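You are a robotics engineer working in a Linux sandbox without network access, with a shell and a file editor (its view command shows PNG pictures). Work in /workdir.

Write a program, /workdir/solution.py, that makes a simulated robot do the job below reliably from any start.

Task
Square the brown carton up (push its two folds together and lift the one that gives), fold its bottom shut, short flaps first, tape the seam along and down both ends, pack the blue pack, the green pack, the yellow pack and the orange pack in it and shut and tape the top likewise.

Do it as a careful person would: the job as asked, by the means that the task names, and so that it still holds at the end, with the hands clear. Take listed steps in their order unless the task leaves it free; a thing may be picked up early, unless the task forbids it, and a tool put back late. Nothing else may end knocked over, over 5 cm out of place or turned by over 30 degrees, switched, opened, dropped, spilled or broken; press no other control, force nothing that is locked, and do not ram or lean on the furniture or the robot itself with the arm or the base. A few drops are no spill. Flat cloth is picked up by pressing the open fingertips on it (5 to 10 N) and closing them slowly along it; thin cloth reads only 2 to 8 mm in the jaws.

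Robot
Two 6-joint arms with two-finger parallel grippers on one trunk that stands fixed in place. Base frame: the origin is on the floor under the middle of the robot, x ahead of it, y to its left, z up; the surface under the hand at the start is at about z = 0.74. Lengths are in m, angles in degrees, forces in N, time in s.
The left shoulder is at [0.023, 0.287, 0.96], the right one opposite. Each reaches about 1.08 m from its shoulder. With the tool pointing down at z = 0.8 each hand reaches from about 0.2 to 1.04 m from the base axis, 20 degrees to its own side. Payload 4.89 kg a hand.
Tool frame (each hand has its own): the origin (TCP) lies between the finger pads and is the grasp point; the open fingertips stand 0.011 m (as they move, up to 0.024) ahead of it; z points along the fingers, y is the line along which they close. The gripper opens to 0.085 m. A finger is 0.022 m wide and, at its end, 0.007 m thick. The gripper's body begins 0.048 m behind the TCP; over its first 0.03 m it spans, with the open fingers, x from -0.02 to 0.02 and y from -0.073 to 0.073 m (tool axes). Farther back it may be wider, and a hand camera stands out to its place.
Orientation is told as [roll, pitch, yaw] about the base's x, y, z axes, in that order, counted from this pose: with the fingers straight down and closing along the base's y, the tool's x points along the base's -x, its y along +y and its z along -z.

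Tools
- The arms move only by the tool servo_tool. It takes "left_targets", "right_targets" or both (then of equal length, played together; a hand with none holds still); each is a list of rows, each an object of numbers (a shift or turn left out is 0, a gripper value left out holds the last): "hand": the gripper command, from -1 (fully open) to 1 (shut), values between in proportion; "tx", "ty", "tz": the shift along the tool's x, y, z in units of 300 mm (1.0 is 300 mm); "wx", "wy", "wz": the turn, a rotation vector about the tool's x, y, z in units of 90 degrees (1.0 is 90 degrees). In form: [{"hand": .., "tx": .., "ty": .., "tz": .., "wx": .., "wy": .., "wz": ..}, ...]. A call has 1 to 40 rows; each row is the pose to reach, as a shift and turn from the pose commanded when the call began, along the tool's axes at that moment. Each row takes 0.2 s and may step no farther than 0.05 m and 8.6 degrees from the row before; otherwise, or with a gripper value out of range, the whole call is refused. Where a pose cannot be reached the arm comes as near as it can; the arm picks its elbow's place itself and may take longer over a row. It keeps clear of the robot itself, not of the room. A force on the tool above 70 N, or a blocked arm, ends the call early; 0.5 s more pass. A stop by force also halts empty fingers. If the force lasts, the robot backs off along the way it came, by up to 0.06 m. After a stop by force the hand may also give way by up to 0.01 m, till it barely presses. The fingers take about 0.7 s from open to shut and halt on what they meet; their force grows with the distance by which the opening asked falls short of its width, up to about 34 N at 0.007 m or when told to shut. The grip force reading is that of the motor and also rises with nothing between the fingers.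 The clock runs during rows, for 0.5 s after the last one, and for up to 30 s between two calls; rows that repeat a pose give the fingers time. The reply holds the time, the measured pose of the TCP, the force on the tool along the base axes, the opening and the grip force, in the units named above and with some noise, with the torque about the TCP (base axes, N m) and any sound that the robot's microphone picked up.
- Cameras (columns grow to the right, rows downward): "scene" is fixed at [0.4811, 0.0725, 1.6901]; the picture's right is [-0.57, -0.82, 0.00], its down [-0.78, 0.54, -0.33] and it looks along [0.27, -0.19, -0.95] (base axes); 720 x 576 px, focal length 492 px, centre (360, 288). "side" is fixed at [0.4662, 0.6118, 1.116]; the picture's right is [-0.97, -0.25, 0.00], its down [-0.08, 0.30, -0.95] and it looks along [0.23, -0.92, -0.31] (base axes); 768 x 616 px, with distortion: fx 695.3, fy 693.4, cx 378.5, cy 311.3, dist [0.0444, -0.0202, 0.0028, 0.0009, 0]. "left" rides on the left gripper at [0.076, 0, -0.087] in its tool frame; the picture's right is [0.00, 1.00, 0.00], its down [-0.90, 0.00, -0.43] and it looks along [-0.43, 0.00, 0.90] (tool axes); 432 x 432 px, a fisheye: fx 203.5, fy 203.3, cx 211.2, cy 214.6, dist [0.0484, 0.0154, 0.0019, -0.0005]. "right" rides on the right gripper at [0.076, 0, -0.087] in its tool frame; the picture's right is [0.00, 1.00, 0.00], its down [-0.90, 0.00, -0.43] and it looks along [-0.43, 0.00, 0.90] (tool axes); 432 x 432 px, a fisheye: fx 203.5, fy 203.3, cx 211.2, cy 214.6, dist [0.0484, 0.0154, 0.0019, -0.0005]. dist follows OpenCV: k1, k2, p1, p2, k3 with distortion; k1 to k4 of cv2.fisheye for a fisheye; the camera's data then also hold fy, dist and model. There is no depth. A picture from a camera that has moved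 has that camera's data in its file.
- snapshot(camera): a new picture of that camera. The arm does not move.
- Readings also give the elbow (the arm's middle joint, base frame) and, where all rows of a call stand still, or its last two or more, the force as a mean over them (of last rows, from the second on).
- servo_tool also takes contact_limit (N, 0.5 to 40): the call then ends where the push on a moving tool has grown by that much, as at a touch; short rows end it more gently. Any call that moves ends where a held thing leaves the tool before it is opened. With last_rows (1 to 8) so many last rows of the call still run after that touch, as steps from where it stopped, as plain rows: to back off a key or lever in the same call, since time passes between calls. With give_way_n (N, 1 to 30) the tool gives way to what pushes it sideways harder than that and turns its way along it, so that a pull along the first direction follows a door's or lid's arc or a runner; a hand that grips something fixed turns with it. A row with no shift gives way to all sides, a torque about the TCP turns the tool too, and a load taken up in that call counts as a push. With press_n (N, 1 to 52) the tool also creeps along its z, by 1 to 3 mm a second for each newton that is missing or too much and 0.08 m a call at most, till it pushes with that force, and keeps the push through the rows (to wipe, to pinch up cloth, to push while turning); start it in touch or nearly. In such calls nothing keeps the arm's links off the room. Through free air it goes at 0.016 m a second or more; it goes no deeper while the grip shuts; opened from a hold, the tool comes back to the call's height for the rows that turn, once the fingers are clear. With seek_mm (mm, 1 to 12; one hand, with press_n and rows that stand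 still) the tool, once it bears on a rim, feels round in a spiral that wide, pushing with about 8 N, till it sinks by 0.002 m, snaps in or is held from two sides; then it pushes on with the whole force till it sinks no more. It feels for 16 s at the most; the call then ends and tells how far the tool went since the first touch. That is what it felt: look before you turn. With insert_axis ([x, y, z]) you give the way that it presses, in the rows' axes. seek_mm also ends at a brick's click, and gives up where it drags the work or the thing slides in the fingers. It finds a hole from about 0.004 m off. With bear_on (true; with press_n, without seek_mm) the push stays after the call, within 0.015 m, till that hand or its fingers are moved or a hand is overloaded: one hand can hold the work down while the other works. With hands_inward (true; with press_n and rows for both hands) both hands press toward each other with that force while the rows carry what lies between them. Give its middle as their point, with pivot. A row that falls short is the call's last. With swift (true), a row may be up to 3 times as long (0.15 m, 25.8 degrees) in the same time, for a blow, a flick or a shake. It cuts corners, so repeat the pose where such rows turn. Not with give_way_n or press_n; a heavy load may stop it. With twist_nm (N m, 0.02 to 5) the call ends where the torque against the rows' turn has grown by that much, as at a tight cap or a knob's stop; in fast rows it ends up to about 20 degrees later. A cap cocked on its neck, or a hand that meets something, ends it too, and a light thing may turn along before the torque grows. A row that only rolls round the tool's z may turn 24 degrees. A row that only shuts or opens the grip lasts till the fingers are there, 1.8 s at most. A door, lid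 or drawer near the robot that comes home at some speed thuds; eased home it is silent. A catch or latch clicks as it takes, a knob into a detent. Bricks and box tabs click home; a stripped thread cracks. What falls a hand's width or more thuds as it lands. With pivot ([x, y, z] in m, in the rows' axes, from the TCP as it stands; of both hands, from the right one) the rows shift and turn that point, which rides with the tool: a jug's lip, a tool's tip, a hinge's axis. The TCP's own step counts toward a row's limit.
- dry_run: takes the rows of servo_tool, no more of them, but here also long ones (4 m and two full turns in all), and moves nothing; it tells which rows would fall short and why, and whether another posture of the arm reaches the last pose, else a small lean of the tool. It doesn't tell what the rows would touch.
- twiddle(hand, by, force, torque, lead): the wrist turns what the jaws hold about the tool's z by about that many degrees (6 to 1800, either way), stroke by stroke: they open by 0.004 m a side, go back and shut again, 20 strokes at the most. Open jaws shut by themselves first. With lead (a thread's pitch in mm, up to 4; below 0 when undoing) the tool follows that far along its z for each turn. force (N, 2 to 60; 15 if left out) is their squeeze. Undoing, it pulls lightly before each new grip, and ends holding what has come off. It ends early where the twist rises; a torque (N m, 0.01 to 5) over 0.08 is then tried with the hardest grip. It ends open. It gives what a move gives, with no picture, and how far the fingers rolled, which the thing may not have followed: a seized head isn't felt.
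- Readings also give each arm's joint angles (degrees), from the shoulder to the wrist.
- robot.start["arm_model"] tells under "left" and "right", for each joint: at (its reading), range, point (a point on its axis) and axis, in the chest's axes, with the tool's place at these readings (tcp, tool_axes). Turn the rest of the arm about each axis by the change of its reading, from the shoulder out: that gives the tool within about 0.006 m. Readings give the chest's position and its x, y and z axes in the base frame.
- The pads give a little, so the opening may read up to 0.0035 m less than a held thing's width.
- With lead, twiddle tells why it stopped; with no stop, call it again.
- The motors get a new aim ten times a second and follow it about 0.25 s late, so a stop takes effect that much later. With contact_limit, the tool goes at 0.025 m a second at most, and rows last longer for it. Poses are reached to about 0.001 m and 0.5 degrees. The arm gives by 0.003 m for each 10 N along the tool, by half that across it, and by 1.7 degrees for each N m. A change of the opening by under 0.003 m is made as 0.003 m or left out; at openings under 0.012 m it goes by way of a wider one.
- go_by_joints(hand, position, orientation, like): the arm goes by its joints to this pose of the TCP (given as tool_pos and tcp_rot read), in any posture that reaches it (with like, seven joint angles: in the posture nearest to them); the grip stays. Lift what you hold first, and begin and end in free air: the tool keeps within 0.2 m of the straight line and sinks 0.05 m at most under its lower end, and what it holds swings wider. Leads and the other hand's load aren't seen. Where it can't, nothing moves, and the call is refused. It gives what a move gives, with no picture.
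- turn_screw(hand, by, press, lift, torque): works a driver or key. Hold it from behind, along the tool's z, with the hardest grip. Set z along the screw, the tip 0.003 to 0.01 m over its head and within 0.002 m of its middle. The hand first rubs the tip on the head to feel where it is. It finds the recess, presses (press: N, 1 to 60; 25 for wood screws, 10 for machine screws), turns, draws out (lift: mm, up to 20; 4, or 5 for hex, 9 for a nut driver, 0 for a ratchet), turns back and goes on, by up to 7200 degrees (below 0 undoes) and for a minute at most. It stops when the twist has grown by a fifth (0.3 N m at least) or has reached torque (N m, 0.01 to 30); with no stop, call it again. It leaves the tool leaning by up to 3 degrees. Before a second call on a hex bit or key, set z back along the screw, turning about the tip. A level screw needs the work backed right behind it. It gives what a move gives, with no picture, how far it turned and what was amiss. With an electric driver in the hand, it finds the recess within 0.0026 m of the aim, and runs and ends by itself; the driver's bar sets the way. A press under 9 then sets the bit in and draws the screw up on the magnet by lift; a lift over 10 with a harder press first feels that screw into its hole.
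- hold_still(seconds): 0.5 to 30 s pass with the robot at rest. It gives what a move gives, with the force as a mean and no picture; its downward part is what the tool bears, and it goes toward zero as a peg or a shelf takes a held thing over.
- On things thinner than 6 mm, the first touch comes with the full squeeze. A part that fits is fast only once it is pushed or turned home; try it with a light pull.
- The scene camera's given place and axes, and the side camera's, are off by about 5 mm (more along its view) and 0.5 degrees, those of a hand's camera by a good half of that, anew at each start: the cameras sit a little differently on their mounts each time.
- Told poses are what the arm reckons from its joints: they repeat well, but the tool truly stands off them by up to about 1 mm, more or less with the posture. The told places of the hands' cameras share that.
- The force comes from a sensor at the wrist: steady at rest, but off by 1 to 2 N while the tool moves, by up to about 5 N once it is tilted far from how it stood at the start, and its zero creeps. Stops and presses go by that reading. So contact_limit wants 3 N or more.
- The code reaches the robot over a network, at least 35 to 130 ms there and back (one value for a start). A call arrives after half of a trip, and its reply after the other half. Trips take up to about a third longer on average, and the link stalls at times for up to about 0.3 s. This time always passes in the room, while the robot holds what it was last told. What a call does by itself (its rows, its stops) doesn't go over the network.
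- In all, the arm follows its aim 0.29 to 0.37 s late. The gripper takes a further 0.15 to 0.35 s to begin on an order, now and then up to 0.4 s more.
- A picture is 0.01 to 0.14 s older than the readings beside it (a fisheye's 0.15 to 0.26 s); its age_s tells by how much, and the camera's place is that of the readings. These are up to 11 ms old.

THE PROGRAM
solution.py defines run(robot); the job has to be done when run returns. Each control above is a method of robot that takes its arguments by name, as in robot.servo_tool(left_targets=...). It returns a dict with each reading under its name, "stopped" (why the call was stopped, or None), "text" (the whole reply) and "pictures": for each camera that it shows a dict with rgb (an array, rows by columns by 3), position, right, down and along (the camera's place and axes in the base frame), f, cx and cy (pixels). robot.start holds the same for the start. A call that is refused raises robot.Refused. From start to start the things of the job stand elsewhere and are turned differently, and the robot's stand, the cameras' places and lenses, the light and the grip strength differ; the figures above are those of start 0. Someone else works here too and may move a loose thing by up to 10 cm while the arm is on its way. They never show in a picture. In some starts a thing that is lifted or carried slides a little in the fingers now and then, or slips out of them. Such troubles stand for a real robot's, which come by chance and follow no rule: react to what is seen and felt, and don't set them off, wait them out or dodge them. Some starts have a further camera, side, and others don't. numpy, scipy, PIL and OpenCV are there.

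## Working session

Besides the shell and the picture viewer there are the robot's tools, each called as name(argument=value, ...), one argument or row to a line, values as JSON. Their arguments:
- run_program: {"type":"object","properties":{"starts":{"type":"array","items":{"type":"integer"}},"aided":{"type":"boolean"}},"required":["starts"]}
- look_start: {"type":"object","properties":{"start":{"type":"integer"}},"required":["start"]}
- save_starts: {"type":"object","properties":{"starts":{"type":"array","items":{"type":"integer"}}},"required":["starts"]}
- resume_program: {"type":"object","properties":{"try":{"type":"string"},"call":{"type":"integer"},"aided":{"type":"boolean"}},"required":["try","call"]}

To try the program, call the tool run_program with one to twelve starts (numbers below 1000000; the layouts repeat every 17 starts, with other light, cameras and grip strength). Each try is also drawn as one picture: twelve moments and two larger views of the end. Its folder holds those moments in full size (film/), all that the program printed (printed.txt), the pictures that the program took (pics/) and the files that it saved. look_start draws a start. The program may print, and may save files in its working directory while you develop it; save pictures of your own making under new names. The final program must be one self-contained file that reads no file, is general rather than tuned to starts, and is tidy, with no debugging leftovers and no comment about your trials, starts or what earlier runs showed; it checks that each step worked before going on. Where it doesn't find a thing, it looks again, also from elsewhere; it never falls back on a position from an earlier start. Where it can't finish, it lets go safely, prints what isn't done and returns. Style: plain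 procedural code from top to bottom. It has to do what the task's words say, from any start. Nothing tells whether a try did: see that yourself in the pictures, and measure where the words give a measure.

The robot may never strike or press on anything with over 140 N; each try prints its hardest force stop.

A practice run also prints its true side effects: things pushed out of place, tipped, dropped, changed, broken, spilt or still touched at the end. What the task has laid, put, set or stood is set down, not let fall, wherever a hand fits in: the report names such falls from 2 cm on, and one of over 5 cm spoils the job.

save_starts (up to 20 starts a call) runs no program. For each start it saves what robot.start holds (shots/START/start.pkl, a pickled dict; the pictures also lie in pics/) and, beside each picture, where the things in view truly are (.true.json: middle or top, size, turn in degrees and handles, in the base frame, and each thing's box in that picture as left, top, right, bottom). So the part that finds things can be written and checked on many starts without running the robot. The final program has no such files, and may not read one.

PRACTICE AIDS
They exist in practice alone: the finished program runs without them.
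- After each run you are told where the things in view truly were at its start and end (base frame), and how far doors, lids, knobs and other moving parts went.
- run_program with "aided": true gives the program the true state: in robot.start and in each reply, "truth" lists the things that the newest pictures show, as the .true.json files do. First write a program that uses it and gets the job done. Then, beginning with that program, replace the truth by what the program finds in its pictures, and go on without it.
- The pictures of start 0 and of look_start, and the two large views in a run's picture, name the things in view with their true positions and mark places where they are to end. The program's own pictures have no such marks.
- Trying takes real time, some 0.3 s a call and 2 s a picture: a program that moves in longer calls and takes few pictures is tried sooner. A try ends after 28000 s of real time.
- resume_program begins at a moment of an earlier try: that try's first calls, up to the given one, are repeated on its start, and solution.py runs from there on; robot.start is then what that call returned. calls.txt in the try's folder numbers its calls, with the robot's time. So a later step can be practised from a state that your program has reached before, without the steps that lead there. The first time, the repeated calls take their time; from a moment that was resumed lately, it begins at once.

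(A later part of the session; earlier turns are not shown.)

```bash
cd /workdir && R=$(ls -d runs/* | sort | tail -1); sed -e 's/| l \[[^r]*r \[/| [/' $R/moves.txt | grep -v "bear:" | cut -c1-170 | head -50
```

```text
463 t989  | [0.8451, -0.2964, 1.084] F[-1.6, -1.3, 0.2] g0.0000 
464 t992 travel:330 look_at:482 see_fallen_handle:729 | [0.9992, -0.5283, 1.0032] F[-0.7, -1.1, 0.9] g0.0000 
466 t993 travel:330 look_at:482 see_fallen_handle:729 | [0.957, -0.7044, 0.9882] F[-0.2, -1.0, 0.3] g0.0000 
468 t996 travel:330 look_at:482 fetch_gun:1292 | [1.0986, -0.5449, 0.9292] F[-0.2, -1.4, 0.3] g0.0000 
   >> 469 gun (array([ 1.1677, -0.5947]), 116) -6.3 2.3 h0.2
470 t997 grip:307 draw_gun_nearer:1259 draw_gun_nearer:1813 | [1.0985, -0.5453, 0.9293] F[-0.5, -1.5, 0.6] g0.0000 
471 t1002 travel:330 come_down:337 draw_gun_nearer:1260 | [1.1052, -0.5625, 1.0004] F[0.0, -0.8, 0.3] g0.0000 
472 t1004 come_down:338 draw_gun_nearer:1260 draw_gun_nearer:1813 | [1.1054, -0.5623, 0.8946] F[0.7, -1.3, 0.6] g0.0000 
473 t1008 draw_gun_nearer:1262 draw_gun_nearer:1813 fetch_gun:1293 | [1.1055, -0.5627, 0.8182] F[0.7, -1.4, -0.1] g0.0000 stopped in row 17 (right hand): the force on the
477 t1012 draw_gun_nearer:1265 draw_gun_nearer:1813 fetch_gun:1293 | [1.0849, -0.5603, 0.8149] F[3.1, -1.2, 8.9] g0.0000 
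480 t1016 draw_gun_nearer:1265 draw_gun_nearer:1813 fetch_gun:1293 | [1.063, -0.5576, 0.8151] F[3.3, -1.5, 12.4] g0.0000 
481 t1017 draw_gun_nearer:1265 draw_gun_nearer:1813 fetch_gun:1293 | [1.0416, -0.5545, 0.8151] F[4.2, -1.3, 12.4] g0.0000 
482 t1019 draw_gun_nearer:1265 draw_gun_nearer:1813 fetch_gun:1293 | [1.02, -0.551, 0.8149] F[4.9, -1.7, 10.4] g0.0000 
484 t1022 draw_gun_nearer:1265 draw_gun_nearer:1813 fetch_gun:1293 | [0.9978, -0.5485, 0.815] F[2.9, -1.0, 13.9] g0.0000 
485 t1024 rise:342 draw_gun_nearer:1266 draw_gun_nearer:1813 | [0.9969, -0.5485, 0.9996] F[0.6, -1.4, -0.2] g0.0000 
486 t1029 travel:330 look_at:482 see_fallen_handle:729 | [0.999, -0.5278, 1.0013] F[-0.6, -0.9, 0.1] g0.0000 
488 t1031 travel:330 look_at:482 see_fallen_handle:729 | [0.9578, -0.7057, 0.9878] F[0.2, -0.9, -0.7] g0.0000 
490 t1034 travel:330 look_at:482 fetch_gun:1292 | [1.0221, -0.5342, 0.9589] F[-0.4, -1.1, 0.5] g0.0000 
   >> 491 gun (array([ 1.0699, -0.5771]), 115) -6.1 1.9 h0.0
492 t1036 grip:307 draw_gun_nearer:1259 draw_gun_nearer:1813 | [1.0225, -0.5331, 0.9586] F[0.1, -0.6, -0.5] g0.0000 
493 t1041 travel:330 come_down:337 draw_gun_nearer:1260 | [1.0149, -0.5457, 1.0005] F[0.4, -0.3, -0.9] g0.0000 
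494 t1042 come_down:338 draw_gun_nearer:1260 draw_gun_nearer:1813 | [1.0148, -0.5457, 0.8948] F[-0.3, -0.8, 0.6] g0.0000 
495 t1047 draw_gun_nearer:1262 draw_gun_nearer:1813 fetch_gun:1293 | [1.0147, -0.546, 0.8203] F[-0.2, -0.4, 1.0] g0.0000 stopped in row 17 (right hand): the force on the 
500 t1052 draw_gun_nearer:1265 draw_gun_nearer:1813 fetch_gun:1293 | [0.9935, -0.5433, 0.8171] F[1.7, -0.9, 6.9] g0.0000 
503 t1055 draw_gun_nearer:1265 draw_gun_nearer:1813 fetch_gun:1293 | [0.9719, -0.5402, 0.8169] F[2.0, -0.8, 13.2] g0.0000 
504 t1057 draw_gun_nearer:1265 draw_gun_nearer:1813 fetch_gun:1293 | [0.9507, -0.537, 0.8169] F[3.6, -0.2, 12.4] g0.0000 
505 t1058 draw_gun_nearer:1265 draw_gun_nearer:1813 fetch_gun:1293 | [0.9286, -0.5338, 0.8169] F[4.8, 0.3, 11.8] g0.0000 
506 t1060 draw_gun_nearer:1265 draw_gun_nearer:1813 fetch_gun:1293 | [0.9072, -0.531, 0.8166] F[3.3, 0.0, 13.5] g0.0000 
507 t1062 rise:342 draw_gun_nearer:1266 draw_gun_nearer:1813 | [0.9054, -0.5315, 0.9999] F[-1.3, -1.5, 0.3] g0.0000 
508 t1068 travel:330 look_at:482 see_fallen_handle:729 | [0.9987, -0.5275, 1.0013] F[0.0, -0.5, -0.6] g0.0000 
510 t1070 travel:330 look_at:482 see_fallen_handle:729 | [0.9592, -0.7045, 0.9882] F[-0.5, -1.0, -0.6] g0.0000 
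512 t1073 grip:307 fetch_gun:1297 take_gun:1345 | [0.9579, -0.7054, 0.9881] F[0.6, -0.6, -0.4] g0.0597 
513 t1078 travel:330 come_down:337 fetch_gun:1298 | [0.9908, -0.6209, 1.0006] F[-0.7, -0.3, 0.0] g0.0597 
514 t1079 come_down:338 fetch_gun:1298 take_gun:1345 | [0.9904, -0.6206, 0.8535] F[-0.1, -0.1, 0.5] g0.0597 
515 t1084 fetch_gun:1299 take_gun:1345 experiment:1818 | [1.0271, -0.6288, 0.7719] F[0.2, -0.9, 0.9] g0.0597 stopped in row 20 (right hand): the force on the tool changed
516 t1085 grip:307 fetch_gun:1300 take_gun:1345 | [1.0271, -0.6293, 0.7757] F[-2.2, -1.8, 5.9] g0.0219 
517 t1094 fetch_gun:1302 take_gun:1345 experiment:1818 | [0.8559, -0.6417, 0.8126] F[-0.5, -0.8, -3.2] g0.0219 
518 t1097 fetch_gun:1302 take_gun:1345 experiment:1818 | [0.8303, -0.653, 0.8229] F[-0.8, -0.5, -1.9] g0.0219 
519 t1100 fetch_gun:1306 take_gun:1345 experiment:1818 | [0.8307, -0.6538, 0.7738] F[-1.3, -0.8, 2.5] g0.0219 
520 t1102 grip:307 fetch_gun:1308 take_gun:1345 | [0.8304, -0.6532, 0.772] F[-0.6, -0.1, 0.8] g0.0555 
521 t1104 fetch_gun:1309 take_gun:1345 experiment:1818 | [0.8298, -0.6531, 0.8519] F[-0.8, -0.5, -0.5] g0.0555 
522 t1106 rise:342 fetch_gun:1310 take_gun:1345 | [0.8298, -0.6537, 1.0001] F[0.1, -1.2, -0.4] g0.0555 
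523 t1107 travel:330 look_at:482 search:491 | [0.9379, -0.6455, 0.9864] F[-0.5, -1.2, -0.4] g0.0555 
   >> 524 gun (array([ 0.9197, -0.6436]), -3) -1.3 -1.6 h0.8
525 t1109 grip:307 close_on_handle:1207 lift_gun:1315 | [0.9378, -0.6457, 0.9865] F[-0.9, -0.3, -0.3] g0.0657 
526 t1112 travel:330 come_down:337 close_on_handle:1208 | [0.853, -0.6557, 1.001] F[-0.6, -0.8, 0.9] g0.0657 
527 t1113 come_down:338 close_on_handle:1208 lift_gun:1315 | [0.8539, -0.6561, 0.8327] F[-1.1, -0.6, -0.5] g0.0657 
528 t1116 close_on_handle:1209 lift_gun:1315 take_gun:1350 | [0.8537, -0.656, 0.7724] F[0.4, -1.8, -0.4] g0.0657 
529 t1118 grip:307 close_on_handle:1211 lift_gun:1315 | [0.8537, -0.6561, 0.7725] F[0.2, -1.8, 1.5] g0.0219 
   >> 530 handle [ 0.6 -0.1 -0.5 -1.4] (array([ 1.6,  0.8, -0.7]), 0) roller [ 460. -100.  -22.]
```

```bash
cd /workdir && ls runs/111_start146/ && sed -e 's/| l \[[^r]*r \[/| [/' runs/111_start146/moves.txt | grep -v bear: | cut -c1-260 | sed -n '1,110p'
```

```text
calls.txt
film
film.png
log.pkl
moves.txt
pics
printed.txt
solution.py
463 t989  | [0.8451, -0.2964, 1.084] F[-1.6, -1.3, 0.2] g0.0000 
464 t992 travel:330 look_at:482 see_fallen_handle:729 | [0.9992, -0.5283, 1.0032] F[-0.7, -1.1, 0.9] g0.0000 
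466 t993 travel:330 look_at:482 see_fallen_handle:729 | [0.957, -0.7044, 0.9882] F[-0.2, -1.0, 0.3] g0.0000 
468 t996 travel:330 look_at:482 fetch_gun:1292 | [1.0986, -0.5449, 0.9292] F[-0.2, -1.4, 0.3] g0.0000 
   >> 469 gun (array([ 1.1677, -0.5947]), 116) -6.3 2.3 h0.2
470 t997 grip:307 draw_gun_nearer:1259 draw_gun_nearer:1813 | [1.0985, -0.5453, 0.9293] F[-0.5, -1.5, 0.6] g0.0000 
471 t1002 travel:330 come_down:337 draw_gun_nearer:1260 | [1.1052, -0.5625, 1.0004] F[0.0, -0.8, 0.3] g0.0000 
472 t1004 come_down:338 draw_gun_nearer:1260 draw_gun_nearer:1813 | [1.1054, -0.5623, 0.8946] F[0.7, -1.3, 0.6] g0.0000 
473 t1008 draw_gun_nearer:1262 draw_gun_nearer:1813 fetch_gun:1293 | [1.1055, -0.5627, 0.8182] F[0.7, -1.4, -0.1] g0.0000 stopped in row 17 (right hand): the force on the tool changed by as much as was asked; the
477 t1012 draw_gun_nearer:1265 draw_gun_nearer:1813 fetch_gun:1293 | [1.0849, -0.5603, 0.8149] F[3.1, -1.2, 8.9] g0.0000 
480 t1016 draw_gun_nearer:1265 draw_gun_nearer:1813 fetch_gun:1293 | [1.063, -0.5576, 0.8151] F[3.3, -1.5, 12.4] g0.0000 
481 t1017 draw_gun_nearer:1265 draw_gun_nearer:1813 fetch_gun:1293 | [1.0416, -0.5545, 0.8151] F[4.2, -1.3, 12.4] g0.0000 
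482 t1019 draw_gun_nearer:1265 draw_gun_nearer:1813 fetch_gun:1293 | [1.02, -0.551, 0.8149] F[4.9, -1.7, 10.4] g0.0000 
484 t1022 draw_gun_nearer:1265 draw_gun_nearer:1813 fetch_gun:1293 | [0.9978, -0.5485, 0.815] F[2.9, -1.0, 13.9] g0.0000 
485 t1024 rise:342 draw_gun_nearer:1266 draw_gun_nearer:1813 | [0.9969, -0.5485, 0.9996] F[0.6, -1.4, -0.2] g0.0000 
486 t1029 travel:330 look_at:482 see_fallen_handle:729 | [0.999, -0.5278, 1.0013] F[-0.6, -0.9, 0.1] g0.0000 
488 t1031 travel:330 look_at:482 see_fallen_handle:729 | [0.9578, -0.7057, 0.9878] F[0.2, -0.9, -0.7] g0.0000 
490 t1034 travel:330 look_at:482 fetch_gun:1292 | [1.0221, -0.5342, 0.9589] F[-0.4, -1.1, 0.5] g0.0000 
   >> 491 gun (array([ 1.0699, -0.5771]), 115) -6.1 1.9 h0.0
492 t1036 grip:307 draw_gun_nearer:1259 draw_gun_nearer:1813 | [1.0225, -0.5331, 0.9586] F[0.1, -0.6, -0.5] g0.0000 
493 t1041 travel:330 come_down:337 draw_gun_nearer:1260 | [1.0149, -0.5457, 1.0005] F[0.4, -0.3, -0.9] g0.0000 
494 t1042 come_down:338 draw_gun_nearer:1260 draw_gun_nearer:1813 | [1.0148, -0.5457, 0.8948] F[-0.3, -0.8, 0.6] g0.0000 
495 t1047 draw_gun_nearer:1262 draw_gun_nearer:1813 fetch_gun:1293 | [1.0147, -0.546, 0.8203] F[-0.2, -0.4, 1.0] g0.0000 stopped in row 17 (right hand): the force on the tool changed by as much as was asked; the
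500 t1052 draw_gun_nearer:1265 draw_gun_nearer:1813 fetch_gun:1293 | [0.9935, -0.5433, 0.8171] F[1.7, -0.9, 6.9] g0.0000 
503 t1055 draw_gun_nearer:1265 draw_gun_nearer:1813 fetch_gun:1293 | [0.9719, -0.5402, 0.8169] F[2.0, -0.8, 13.2] g0.0000 
504 t1057 draw_gun_nearer:1265 draw_gun_nearer:1813 fetch_gun:1293 | [0.9507, -0.537, 0.8169] F[3.6, -0.2, 12.4] g0.0000 
505 t1058 draw_gun_nearer:1265 draw_gun_nearer:1813 fetch_gun:1293 | [0.9286, -0.5338, 0.8169] F[4.8, 0.3, 11.8] g0.0000 
506 t1060 draw_gun_nearer:1265 draw_gun_nearer:1813 fetch_gun:1293 | [0.9072, -0.531, 0.8166] F[3.3, 0.0, 13.5] g0.0000 
507 t1062 rise:342 draw_gun_nearer:1266 draw_gun_nearer:1813 | [0.9054, -0.5315, 0.9999] F[-1.3, -1.5, 0.3] g0.0000 
508 t1068 travel:330 look_at:482 see_fallen_handle:729 | [0.9987, -0.5275, 1.0013] F[0.0, -0.5, -0.6] g0.0000 
510 t1070 travel:330 look_at:482 see_fallen_handle:729 | [0.9592, -0.7045, 0.9882] F[-0.5, -1.0, -0.6] g0.0000 
512 t1073 grip:307 fetch_gun:1297 take_gun:1345 | [0.9579, -0.7054, 0.9881] F[0.6, -0.6, -0.4] g0.0597 
513 t1078 travel:330 come_down:337 fetch_gun:1298 | [0.9908, -0.6209, 1.0006] F[-0.7, -0.3, 0.0] g0.0597 
514 t1079 come_down:338 fetch_gun:1298 take_gun:1345 | [0.9904, -0.6206, 0.8535] F[-0.1, -0.1, 0.5] g0.0597 
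515 t1084 fetch_gun:1299 take_gun:1345 experiment:1818 | [1.0271, -0.6288, 0.7719] F[0.2, -0.9, 0.9] g0.0597 stopped in row 20 (right hand): the force on the tool changed by as much as was asked; the
516 t1085 grip:307 fetch_gun:1300 take_gun:1345 | [1.0271, -0.6293, 0.7757] F[-2.2, -1.8, 5.9] g0.0219 
517 t1094 fetch_gun:1302 take_gun:1345 experiment:1818 | [0.8559, -0.6417, 0.8126] F[-0.5, -0.8, -3.2] g0.0219 
518 t1097 fetch_gun:1302 take_gun:1345 experiment:1818 | [0.8303, -0.653, 0.8229] F[-0.8, -0.5, -1.9] g0.0219 
519 t1100 fetch_gun:1306 take_gun:1345 experiment:1818 | [0.8307, -0.6538, 0.7738] F[-1.3, -0.8, 2.5] g0.0219 
520 t1102 grip:307 fetch_gun:1308 take_gun:1345 | [0.8304, -0.6532, 0.772] F[-0.6, -0.1, 0.8] g0.0555 
521 t1104 fetch_gun:1309 take_gun:1345 experiment:1818 | [0.8298, -0.6531, 0.8519] F[-0.8, -0.5, -0.5] g0.0555 
522 t1106 rise:342 fetch_gun:1310 take_gun:1345 | [0.8298, -0.6537, 1.0001] F[0.1, -1.2, -0.4] g0.0555 
523 t1107 travel:330 look_at:482 search:491 | [0.9379, -0.6455, 0.9864] F[-0.5, -1.2, -0.4] g0.0555 
   >> 524 gun (array([ 0.9197, -0.6436]), -3) -1.3 -1.6 h0.8
525 t1109 grip:307 close_on_handle:1207 lift_gun:1315 | [0.9378, -0.6457, 0.9865] F[-0.9, -0.3, -0.3] g0.0657 
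526 t1112 travel:330 come_down:337 close_on_handle:1208 | [0.853, -0.6557, 1.001] F[-0.6, -0.8, 0.9] g0.0657 
527 t1113 come_down:338 close_on_handle:1208 lift_gun:1315 | [0.8539, -0.6561, 0.8327] F[-1.1, -0.6, -0.5] g0.0657 
528 t1116 close_on_handle:1209 lift_gun:1315 take_gun:1350 | [0.8537, -0.656, 0.7724] F[0.4, -1.8, -0.4] g0.0657 
529 t1118 grip:307 close_on_handle:1211 lift_gun:1315 | [0.8537, -0.6561, 0.7725] F[0.2, -1.8, 1.5] g0.0219 
   >> 530 handle [ 0.6 -0.1 -0.5 -1.4] (array([ 1.6,  0.8, -0.7]), 0) roller [ 460. -100.  -22.]
531 t1120 lift_gun:1324 take_gun:1350 experiment:1818 | [0.8537, -0.6557, 0.8026] F[0.1, -1.4, -1.6] g0.0219 
532 t1122 rise:342 lift_gun:1325 take_gun:1350 | [0.8537, -0.6557, 0.9704] F[-0.4, -1.5, -4.6] g0.0237 
   >> 533 handle [  9.7  -2.   11.7 -22.2] (array([-10.2,  -0.2, -57.5]), 32) roller [ 439. -119.   52.]
534 t1124 travel:330 put_gun_back:1332 take_gun:1353 | [0.8629, -0.6551, 0.9998] F[-0.8, -0.7, -3.4] g0.0237 
   >> 535 handle [ 11.   -1.7  12.  -25.5] (array([ -9.6,  -0.9, -57.9]), 32) roller [ 448. -116.   81.]
536 t1127 put_gun_back:1334 take_gun:1353 experiment:1818 | [0.8455, -0.6546, 0.7943] F[-2.4, -1.7, 2.7] g0.0219 stopped in row 10 (right hand): the force on the tool passed its limit at 70 N (the readin
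537 t1130 let_go:1665 experiment:1819 | [0.8461, -0.6553, 0.9122] F[-0.9, -0.9, -4.4] g0.0219 
538 t1132 travel:330 put_gun_back:1332 let_go:1668 | [0.8632, -0.6555, 1.0003] F[-0.8, -1.2, -4.7] g0.0219 
   >> 539 handle [-5.3  5.7 -1.9 40.9] (array([4.9, 1.7, 3.4]), 23) roller [462. -98. 259.]
540 t1134 put_gun_back:1334 let_go:1668 experiment:1819 | [0.8417, -0.6532, 0.861] F[0.1, -1.8, -4.8] g0.0219 
541 t1136 put_gun_back:1335 let_go:1668 experiment:1819 | [0.8415, -0.6535, 0.8388] F[0.6, -2.3, -3.5] g0.0219 stopped in row 8 (right hand): the force on the tool changed by as much as was asked; the 
542 t1138 grip:307 put_gun_back:1337 let_go:1668 | [0.8416, -0.6534, 0.8388] F[-0.1, -2.2, -0.7] g0.0603  heard: thud
543 t1140 rise:342 put_gun_back:1338 let_go:1668 | [0.8423, -0.6529, 1.0001] F[0.1, -1.4, -0.7] g0.0603 
544 t1141 withdraw:1658 let_go:1670 experiment:1819 | [0.8171, -0.6515, 1.011] F[-0.4, -2.2, -1.0] g0.0603 
545 t1142 withdraw:1659 let_go:1670 experiment:1819 | [0.8175, -0.6516, 1.0495] F[0.3, -1.3, -0.7] g0.0603 
546 t1147 travel:330 park:350 let_go:1673 | [0.3996, -0.5005, 1.0996] F[-1.3, -0.9, 0.3] g0.0603 
547 t1153 travel:330 look_at:482 see_fallen_handle:729 | [0.9985, -0.5263, 1.0007] F[-0.9, -0.9, 0.8] g0.0609 
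549 t1155 travel:330 look_at:482 see_fallen_handle:729 | [0.9589, -0.7041, 0.9885] F[-0.1, -0.6, 0.2] g0.0603 
551 t1159 travel:330 look_at:482 see_fallen_handle:729 | [0.859, -0.7081, 1.002] F[-1.0, -0.7, -0.4] g0.0603 
553 t1162 travel:330 look_at:482 see_fallen_handle:729 | [0.8606, -0.5194, 1.0038] F[-1.4, -0.4, -0.1] g0.0603 
555 t1164 travel:330 look_at:482 search:491 | [0.9375, -0.6454, 0.9865] F[-1.0, -0.8, 0.0] g0.0603 
   >> 556 gun (array([ 0.9121, -0.6761]), -7) -2.9 -0.1 h0.9
557 t1166 grip:307 close_on_handle:1207 lift_gun:1315 | [0.9375, -0.6454, 0.9864] F[-1.2, -0.7, 0.0] g0.0657 
558 t1169 travel:330 come_down:337 close_on_handle:1208 | [0.8453, -0.6837, 1.0006] F[0.0, -1.0, -0.3] g0.0657 
559 t1171 come_down:338 close_on_handle:1208 lift_gun:1315 | [0.8456, -0.6837, 0.8327] F[-0.4, -1.1, -0.6] g0.0657 
560 t1174 close_on_handle:1209 lift_gun:1315 take_gun:1350 | [0.8452, -0.6839, 0.7721] F[0.2, -0.4, 0.0] g0.0657 
561 t1176 grip:307 close_on_handle:1211 lift_gun:1315 | [0.8452, -0.6841, 0.7722] F[0.1, -0.9, -0.4] g0.0219 
   >> 562 handle [ 2.8  0.2 -0.   0.5] (array([ 3.3,  1.8, -0.3]), 0) roller [ 482. -136.  -23.]
563 t1177 lift_gun:1324 take_gun:1350 experiment:1818 | [0.8447, -0.6829, 0.8019] F[-0.8, -1.2, -4.5] g0.0219 
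564 t1179 rise:342 lift_gun:1325 take_gun:1350 | [0.8457, -0.6831, 0.9705] F[0.2, -1.2, -4.7] g0.0219 
   >> 565 handle [ 2.7 -0.1  0.8  2.7] (array([ 2.9,  0.8, -0.3]), 1) roller [ 482. -138.  174.]
566 t1180 travel:330 put_gun_back:1332 return_gun:1366 | [0.8628, -0.6554, 0.9998] F[-0.3, -0.5, -3.7] g0.0219 
   >> 567 handle [ 2.4 -0.1  0.6  1.3] (array([ 3.4,  1.1, -0.1]), 0) roller [468. -94. 205.]
568 t1183 put_gun_back:1334 return_gun:1366 experiment:1818 | [0.8614, -0.6554, 0.7964] F[-0.8, -1.4, -3.7] g0.0219 
569 t1186 put_gun_back:1335 return_gun:1366 experiment:1818 | [0.861, -0.655, 0.7721] F[-0.8, -1.0, -1.6] g0.0219 stopped in row 9 (right hand): the force on the tool changed by as much as was asked; the 
570 t1187 grip:307 put_gun_back:1337 return_gun:1366 | [0.861, -0.655, 0.7721] F[-0.9, -1.4, 0.1] g0.0603 
571 t1190 rise:342 put_gun_back:1338 return_gun:1366 | [0.8613, -0.6545, 1.0] F[-0.6, -1.5, 0.5] g0.0603 
572 t1192 travel:330 look_at:482 search:491 | [0.9376, -0.6457, 0.9863] F[-1.2, 0.0, -0.6] g0.0603 
   >> 573 gun (array([ 0.9263, -0.6429]), -3) -3.7 -0.9 h0.6
```

```bash
cd /workdir && cat src/5_tape.py
```

```text
# ---------------------------------------------------------------- taping

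def close_on_handle(grasp, width):
    """Brings the fingers to the gun's handle and shuts them; opens them again if it is not between them."""
    grip(right=0.065)
    come_down(1.0, right=shifted(grasp, UP * 0.06))
    if move(step=0.005, touch=8, right=grasp):
        return False
    grip(right=SHUT)
    if grips("right", width):
        return True
    grip(right=0.065)
    return False


def lay_gun_flat(tipped):
    """Takes a gun that stands on its edge by the handle, and tilts it till it settles on its side plate."""
    side = max((1, -1), key=lambda side: roll_shown(tipped, side))
    along, handle = tipped[:3, 0], place(tipped, [-0.12, 0.031 - ROLL_RADIUS, 0])
    grasp = pose(handle, tool_axes(blend(-UP, along, 15), -along))

    def path(swing):
        tilted = pose(handle + UP * 0.012, turn(UP, swing) @ turn(along, -45 * side) @ grasp[:3, :3])
        return [shifted(grasp, UP * 0.012), tilted, shifted(tilted, -tilted[:3, 2] * 0.08)]

    # As it settles, the gun swings the way it falls; so it is first turned that far past its proper heading.
    swing = heading_of(turn(UP, -heading_of(tipped)) @ world["gun home"][:3, :3]) - 20 * side
    *way, away = path(least_lean("right", path, np.linspace(swing, 0, 6)))
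    if close_on_handle(grasp, HANDLE_SIZE[2]):
        move(step=0.004, swing=3, right=way)
        grip(right=0.06)
        move(step=0.008, right=away)


def roll_onto_edge(upright):
    """Rolls an upside-down gun, which the hand holds from above, onto the edge of its roll."""
    def path(swing):
        first = pose(upright[:3, 3] + UP * 0.02, turn(UP, swing) @ upright[:3, :3])
        last = pose(first[:3, 3] + UP * 0.025, turn(first[:3, 0], -75) @ first[:3, :3])
        return [first, last, shifted(last, -last[:3, 2] * 0.08)]

    move(step=0.005, swing=4, right=path(least_lean("right", path, range(0, -70, -10)))[:2])


def draw_gun_nearer(hub):
    """Presses the shut fingertips on the roll of a fallen gun, and slides the gun toward the robot with them."""
    outward = unit((hub - shoulder("right")) * [1, 1, 0])

    def path(slant):
        axes = tool_axes(blend(-UP, outward, slant[0]), turn(UP, 20) @ outward)
        top = np.array([*(hub - outward * slant[1])[:2], BENCH + 2 * GUN_HEIGHT])
        return [touching(top + UP * above, UP, axes, SHUT) for above in (0.07, -0.012)]

    # The fingertips come down short of the hub's middle, where they would slide off its boss.
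    slants = [(lean, short) for short in (0.02, 0.035) for lean in range(30, 70, 10)]
    hover, low = path(least_lean("right", path, slants))
    grip(right=SHUT)
    come_down(1.0, right=hover)
    tare("right")
    if move(step=0.005, touch=4, right=low):
        for _ in range(5):
            bear("right", 12, deepest=0.008)
            move(step=0.005, right=shifted(link["aim"]["right"], -outward * 0.022))
    rise(1.0, "right")


def fetching_path(middle, along, goal):
    """The poses in which the hand takes a fallen gun's handle and drags it to above the goal; None out of reach."""
    outward = unit((middle - shoulder("right")) * [1, 1, 0])
    for lean, twist in [(lean, twist) for twist in (0, 12, -12, 24, -24) for lean in range(5, 55, 10)]:
        grasp = pose(middle, tool_axes(blend(-UP, outward, lean), turn(UP, twist) @ -along))
        drawn, over = shifted(grasp, UP * 0.02 - outward * 0.1), shifted(goal, UP * 0.05)
        path = [shifted(grasp, -grasp[:3, 2] * 0.1), grasp, drawn, between(drawn, over, 0.5), over]
        if reaches("right", *path):
            return path
    return None


def fetch_gun():
    """Drags a fallen gun back by its handle if it lies far from its place, and onto its edge if it is upside down."""
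    goal = world["gun home"] @ pose(HANDLE_END + [0.055, 0, 0.003], tool_axes(-UP, toward(180)))
    for _ in range(3):
        middle, along, upside_down = see_fallen_handle() or (goal[:3, 3], None, False)
        if np.linalg.norm(middle - goal[:3, 3]) < 0.12 and not upside_down:
            return
        path = fetching_path(middle, along, goal)
        if path:
            break
        hub = middle + along * (HUB[0] - HANDLE_END[0] - HANDLE_SIZE[0] / 2)
        flat = find_gun(look_at("right", hub, 0.3))
        draw_gun_nearer(hub if flat is None else place(flat, HUB))
    else:
        raise Trouble("the fallen tape gun's handle is out of reach")
    hover, grasp, *way = path
    grip(right=0.06)
    come_down(1.0, right=hover)
    move(step=0.005, touch=5, right=grasp)
    grip(right=SHUT)
    if reading("right", "finger_gap") > 0.012:
        move(step=0.01, swing=3, right=way)
        if upside_down:
            roll_onto_edge(goal)
        else:
            move(step=0.004, touch=10, right=goal)
        world["gun"] = world["gun home"]
    grip(right=0.055)
    move(step=0.01, right=shifted(link["aim"]["right"], -link["aim"]["right"][:3, 2] * 0.08))
    rise(1.0, "right")


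def lift_gun(grasp):
    """Lifts the gun and tells whether it sits well in the fingers. Notes where it belongs."""
    if not close_on_handle(grasp, HANDLE_SIZE[1]):
        return False
    handle = see_handle()
    if np.any(abs(handle[:3]) > [16, 10, 10]):
        grip(right=0.065)
        return False
    if world["gun home"] is None:
        world["gun home"] = world["gun"]
    world["held"] = {"name": "tape gun", "hand": "right", "width": HANDLE_SIZE[1], "handle": handle}
    move(step=0.01, right=shifted(grasp, UP * 0.03))
    rise(0.97, "right")
    return see_gun_hold()[1]


def put_gun_back():
    """Lowers the held gun onto the place that it was taken from."""
    home = world["gun"] = world["gun home"]
    travel(right=raised("right", home @ gun_hold(), 1.0))
    rest = home @ see_gun_hold()[0]
    move(step=0.025, right=shifted(rest, UP * 0.025))
    move(step=0.004, touch=3, right=shifted(rest, -UP * 0.008))
    world["held"] = None
    grip(right=0.06)
    rise(1.0, "right")


def take_gun():
    """Picks the gun up, again and again till it sits well in the fingers."""
    for _ in range(6):
        if world["gun home"] is not None:
            fetch_gun()
        gun = see_gun()
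        try:
            if gun[2, 2] < 0.5:
                lay_gun_flat(gun)
            elif lift_gun(gun @ gun_hold()):
                return
            elif world["held"]:
                put_gun_back()
        except Slip as slip:
            print(f"Picking the tape gun up: {slip}.")
        rise(1.0, "right")
    raise Trouble("the tape gun cannot be picked up")


def return_gun():
    """Sees to it that the gun lies where it was taken from."""
    if world["gun home"] is None:
        return
    for _ in range(3):
        if world["held"]:
            put_gun_back()
        else:
            fetch_gun()
        distance, angle = gap_between(see_gun(), world["gun home"])
        if distance < 0.02 and angle < 10:
            world["gun home"] = None
            return
        take_gun()
    raise Trouble("the tape gun does not stay in its place")


def gun_at(box, along, height, lean):
    """The gun with its roller at this place over the seam, its handle leaning the way it travels."""
    x, z = blend(-UP, box[:3, 0], lean), -box[:3, 1]
    return tool_with(ROLLER, place(box, [along, 0, height]), np.column_stack([x, np.cross(z, x), z]))


def roll(box, *stations, step=0.005):
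    """Moves the roller through stations (along, height, lean), allowing for how the gun now sits in the fingers."""
    hold, _ = see_gun_hold()
    link["heard"] = ""
    move(step=step, swing=3, right=[gun_at(box, *station) @ hold for station in stations])


def stroke(box, *stations):
    """Rolls on, and listens that tape comes off the roll in one piece."""
    roll(box, *stations)
    if "rip" not in link["heard"] or "snap" in link["heard"]:
        raise Trouble("the tape does not follow the roller")


def hold_beside(box):
    """Takes the left hand off the seam, to hold the carton down beside it."""
    along, across = box[:3, 0], box[:3, 1]

    def beside(lean):
        axes = tool_axes(along * lean - across * 0.6 - UP, -along)
        return [touching(place(box, [-0.05, 0.058, HALF_HEIGHT + above]), UP, axes, SHUT)
                for above in (0.04, 0.014, 0.002)]

    path = beside(least_lean("left", beside, (0.5, 0.7, 0.9, 1.1)))
    move(step=0.008, left=shifted(link["aim"]["left"], UP * 0.04 - along * 0.02))
    grip(left=SHUT)
    move(left=path[:2])
    tare("left")
    move(step=0.004, left=path[2])
    bear("left", 22)


def lay_strip(box):
    """Rolls the tape up the far end wall, along the seam and down the near end wall, and cuts it."""
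    along = box[:3, 0]
    bear("left", 18)  # any stop of the right hand has eased the left one's hold too
    travel(right=gun_at(box, 0.16, 0.1, 0) @ gun_hold())
    roll(box, (0.14, 0.006, 0), step=0.02)
    roll(box, (0.135, 0.006, 0))
    tare("right")
    roll(box, (0.114, 0.006, 0))
    box = shifted(box, -along * (bear("right", 6.5, along, give=0.0015) - 0.0065))
    roll(box, (0.1075, 0.014, 0))

    height = 0.059
    stroke(box, (0.1075, 0.024, 0), (0.110, 0.04, 10), (0.112, 0.052, 20), (0.112, 0.058, 20), (0.108, 0.0605, 20),
           (0.099, height, 20))
    for station, lean in zip(np.linspace(0.0695, -0.108, 7), (20, 22, 26, 31, 37, 44, 50)):
        if -0.03 < station < 0:
            hold_beside(box)
        height -= bear("right", 7.5, give=0.0007, deepest=0.007)
        stroke(box, (station, height, lean))

    # Pressed onto the edge, the leaning gun would jam; so it goes round the edge clear of it.
    roll(box, (-0.116, 0.063, 55), (-0.128, 0.06, 58), (-0.129, 0.045, 58))
    tare("right")
    roll(box, (-0.121, 0.044, 58))
    wall = -0.121 + bear("right", 7.5, -along, give=0.0007)
    stroke(box, (wall, 0.012, 58))
    for lean in (50, 45, 41, 37, 33):
        roll(box, (wall, 0.012, lean))
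        if "snap" in link["heard"]:
            break
    roll(box, (-0.13, 0.014, lean), (-0.15, 0.016, lean))
    move(step=0.02, right=shifted(link["aim"]["right"], UP * 0.1))
```

```bash
cd /workdir && ls runs/111_start146/pics | tail -30; cat runs/111_start146/printed.txt | tail -30; grep -n "def see_handle" -A95 src/3_*.py | cut -c1-150
```

```text
571_right.json
571_right.png
585_right.json
585_right.png
591_right.json
591_right.png
594_right.json
594_right.png
596_right.json
596_right.png
600_right.json
600_right.png
609_right.json
609_right.png
612_right.json
612_right.png
614_right.json
614_right.png
616_right.json
616_right.png
618_right.json
618_right.png
624_right.json
624_right.png
627_right.json
627_right.png
629_right.json
629_right.png
635_right.json
635_right.png
handle (array([ 1.2302, -0.6757,  0.7614]), array([-0.2522,  0.9478, -0.1951]), False) ([1.174, -0.597, 0.769], 116.0, 0)
draw [ 1.1433 -0.5677  0.769 ] ([1.174, -0.597, 0.769], 116.0, 0)
handle (array([ 1.1309, -0.6587,  0.7552]), array([-0.3464,  0.9375, -0.0319]), False) ([1.076, -0.579, 0.769], 115.0, 0)
draw [ 1.046  -0.5496  0.769 ] ([1.076, -0.579, 0.769], 115.0, 0)
handle (array([ 1.0316, -0.6298,  0.7633]), array([-0.3666,  0.9276, -0.0717]), False) ([0.979, -0.558, 0.769], 117.0, 0)
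FAILED stopped in row 10 (right hand): the force on the tool passed its limit at 70 N (the readings are from after the stop); the commanded pose is now the measured one
handle (array([ 0.8259, -0.6801,  0.7703]), array([ 0.9871, -0.1478, -0.0617]), False) ([0.915, -0.676, 0.769], -8.0, 0)
TAKEN
RETURNED
187:def see_handle():
188-    """How the end of the held handle, close before the camera, is off its place: x, y, z (mm) and tilt."""
189-    picture, mount = snapshot("right"), gun_hold()[:3, :3]
190-    along = blend(mount[:, 2], -mount[:, 0], CAMERA_TILT)
191-    picture.update(right=mount[:, 1], down=np.cross(along, mount[:, 1]), along=along)
192-    hulls = patches(coloured(picture, "red"), 3000)
193-    if not hulls:
194-        raise Trouble("the tape gun's handle is not in the hand")
195-    outline = cv2.polylines(np.zeros(picture["light"].shape, np.uint8), [max(hulls, key=cv2.contourArea)], True, 1)
196-    pixels = np.argwhere(outline[2:-2, 2:-2])[::5, ::-1] + 2
197-    eye = place(gun_hold(), HAND_CAMERA + mount_offset("right"))
198-    sights = eye + rays(picture, pixels)[:, None] * np.arange(0.01, 0.09, 0.0005)[:, None]
199-
200-    def misses(off):
201-        handle = pose(HANDLE_END + off[:3] / 1000, turn([0, 1, 0], off[3]))
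202-        from_middle = place(np.linalg.inv(handle), sights) - HANDLE_SIZE * [0.5, 0, 0]
203-        beyond = abs(from_middle) - HANDLE_SIZE / 2 + HANDLE_ROUNDING
204-        gaps = np.linalg.norm(np.maximum(beyond, 0), axis=2) + np.minimum(beyond.max(axis=2), 0) - HANDLE_ROUNDING
205-        return gaps.min(axis=1) * 1000
206-
207-    return optimize.least_squares(misses, np.zeros(4), loss="soft_l1", f_scale=0.2).x
208-
209-
210-def see_gun_hold():
211-    """The pose of the tool in the held gun's frame, and whether the gun has only swung between the pads."""
212-    # At the grasp, the bench and the pads leave the handle free only along its length.
213-    along, _, across, tilt = see_handle() - world["held"]["handle"] * [0, 1, 1, 1]
214-    swing = np.degrees(np.arctan2(across, 1000 * (GUN_GRIP[0] - HANDLE_END[0]) - along))
215-    firm = -4 < swing < 5.5 and abs(tilt - swing) < 7
216-    end, axes = HANDLE_END + np.array([along, 0, across]) / 1000, turn([0, 1, 0], swing if firm else tilt)
217-    return np.linalg.inv(tool_with(HANDLE_END, end, axes)) @ gun_hold(), firm
218-
219-
220-# ---------------------------------------------------------------- finding the packs
221-
222-def in_work_area(point):
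223-    """Whether a point is on the free front part of the bench, which is narrower behind the tape gun."""
224-    return 0 < point[0] - world["edge"] < (0.48 if point[1] > world["gun"][1, 3] + 0.2 else 0.3)
225-
226-
227-def in_carton(point):
228-    return clearance(world["carton"], np.array([HALF_LENGTH, HALF_WIDTH, 1]), [*point, 0]) == 0
229-
230-
231-def pile_at(point):
232-    """The height over the bench at which a pack comes to rest here."""
233-    if world["state"] != "upright" or not in_carton(point):
234-        return 0.0
235-    return max([2 * BOARD] + [frame[2, 3] + size[2] / 2 - BENCH for frame, size in world["packed"].values()
236-                              if clearance(frame, np.array([size[0] / 2, size[1] / 2, 1]), [*point, 0.025]) < 0])
237-
238-
239-def filled(picture, hull):
240-    return cv2.fillConvexPoly(np.zeros(picture["light"].shape, np.float32), hull, 1)
241-
242-
243-def labels(picture, name):
244-    """The outlines of the white patches that have more of this pack's colour round them than of any other's.
245-
246-    Each patch is outlined twice: without and with the parts of it that lie in shade.
247-    """
248-    grey = cv2.morphologyEx(coloured(picture, "grey").astype(np.uint8), cv2.MORPH_OPEN, np.ones((3, 3), np.uint8))
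249-    count, parts, stats, _ = cv2.connectedComponentsWithStats(grey, connectivity=4)
250-    colours = {other: coloured(picture, other) for other in PACKS}
251-    large = [part for part in range(1, count) if stats[part, cv2.CC_STAT_AREA] > 60]
252-    for part, shade in [(part, shade) for part in large for shade in (0.25, 0.55)]:
253-        white = picture["white"] * (parts == part)
254-        hull = cv2.convexHull(np.argwhere(white > white.max() - shade)[:, ::-1])
255-        inside = filled(picture, hull)
256-        ring = cv2.dilate(inside, np.ones((9, 9), np.uint8)) > inside
257-        counts = {other: colour[ring].sum() for other, colour in colours.items()}
258-        if counts[name] == max(counts.values()) > 0.06 * ring.sum() and grey[inside > 0].mean() > 0.85:
259-            yield hull
260-
261-
262-def find_pack(picture, name):
263-    """The score, the frame and the size of a pack as it lies: by its label if that is up, else by its colour."""
264-    length, width, height = PACKS[name]
265-    colour = coloured(picture, name)
266-    shapes = [(hull, PACKS[name], [LABEL * length, LABEL * width, 0.0001]) for hull in labels(picture, name)]
267-    for hull in patches(colour, 60):
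268-        if colour[filled(picture, hull) > 0].mean() > 0.8:
269-            shapes += [(hull, size, size) for size in (PACKS[name], (length, height, width), (width, height, length))]
270-    fits = [(0.0, None, None)]
271-    for hull, size, shown in shapes:
272-        floor = pile_at(centre_and_area(picture, hull, size[2])[0])
273-        block = np.diag(shown) / 2, floor + size[2] - shown[2] / 2
274-        centre, area = centre_and_area(picture, hull, block[1])
275-        from_above = unit(picture["position"] - centre)[2] > 0.6
276-        if from_above and in_work_area(centre) and 0.6 < area / (shown[0] * shown[1]) < 3.5:
277-            score, frame = fit_block(picture, [filled(picture, hull)], block, level_pose(*centre[:2], 0), 0.01, 90,
278-                                     [0.005] + [0.004] * 4)
279-            frame[2, 3] = BENCH + floor + size[2] / 2
280-            fits.append((score, frame, size))
281-    return max(fits, key=lambda fit: fit[0])
282-
```

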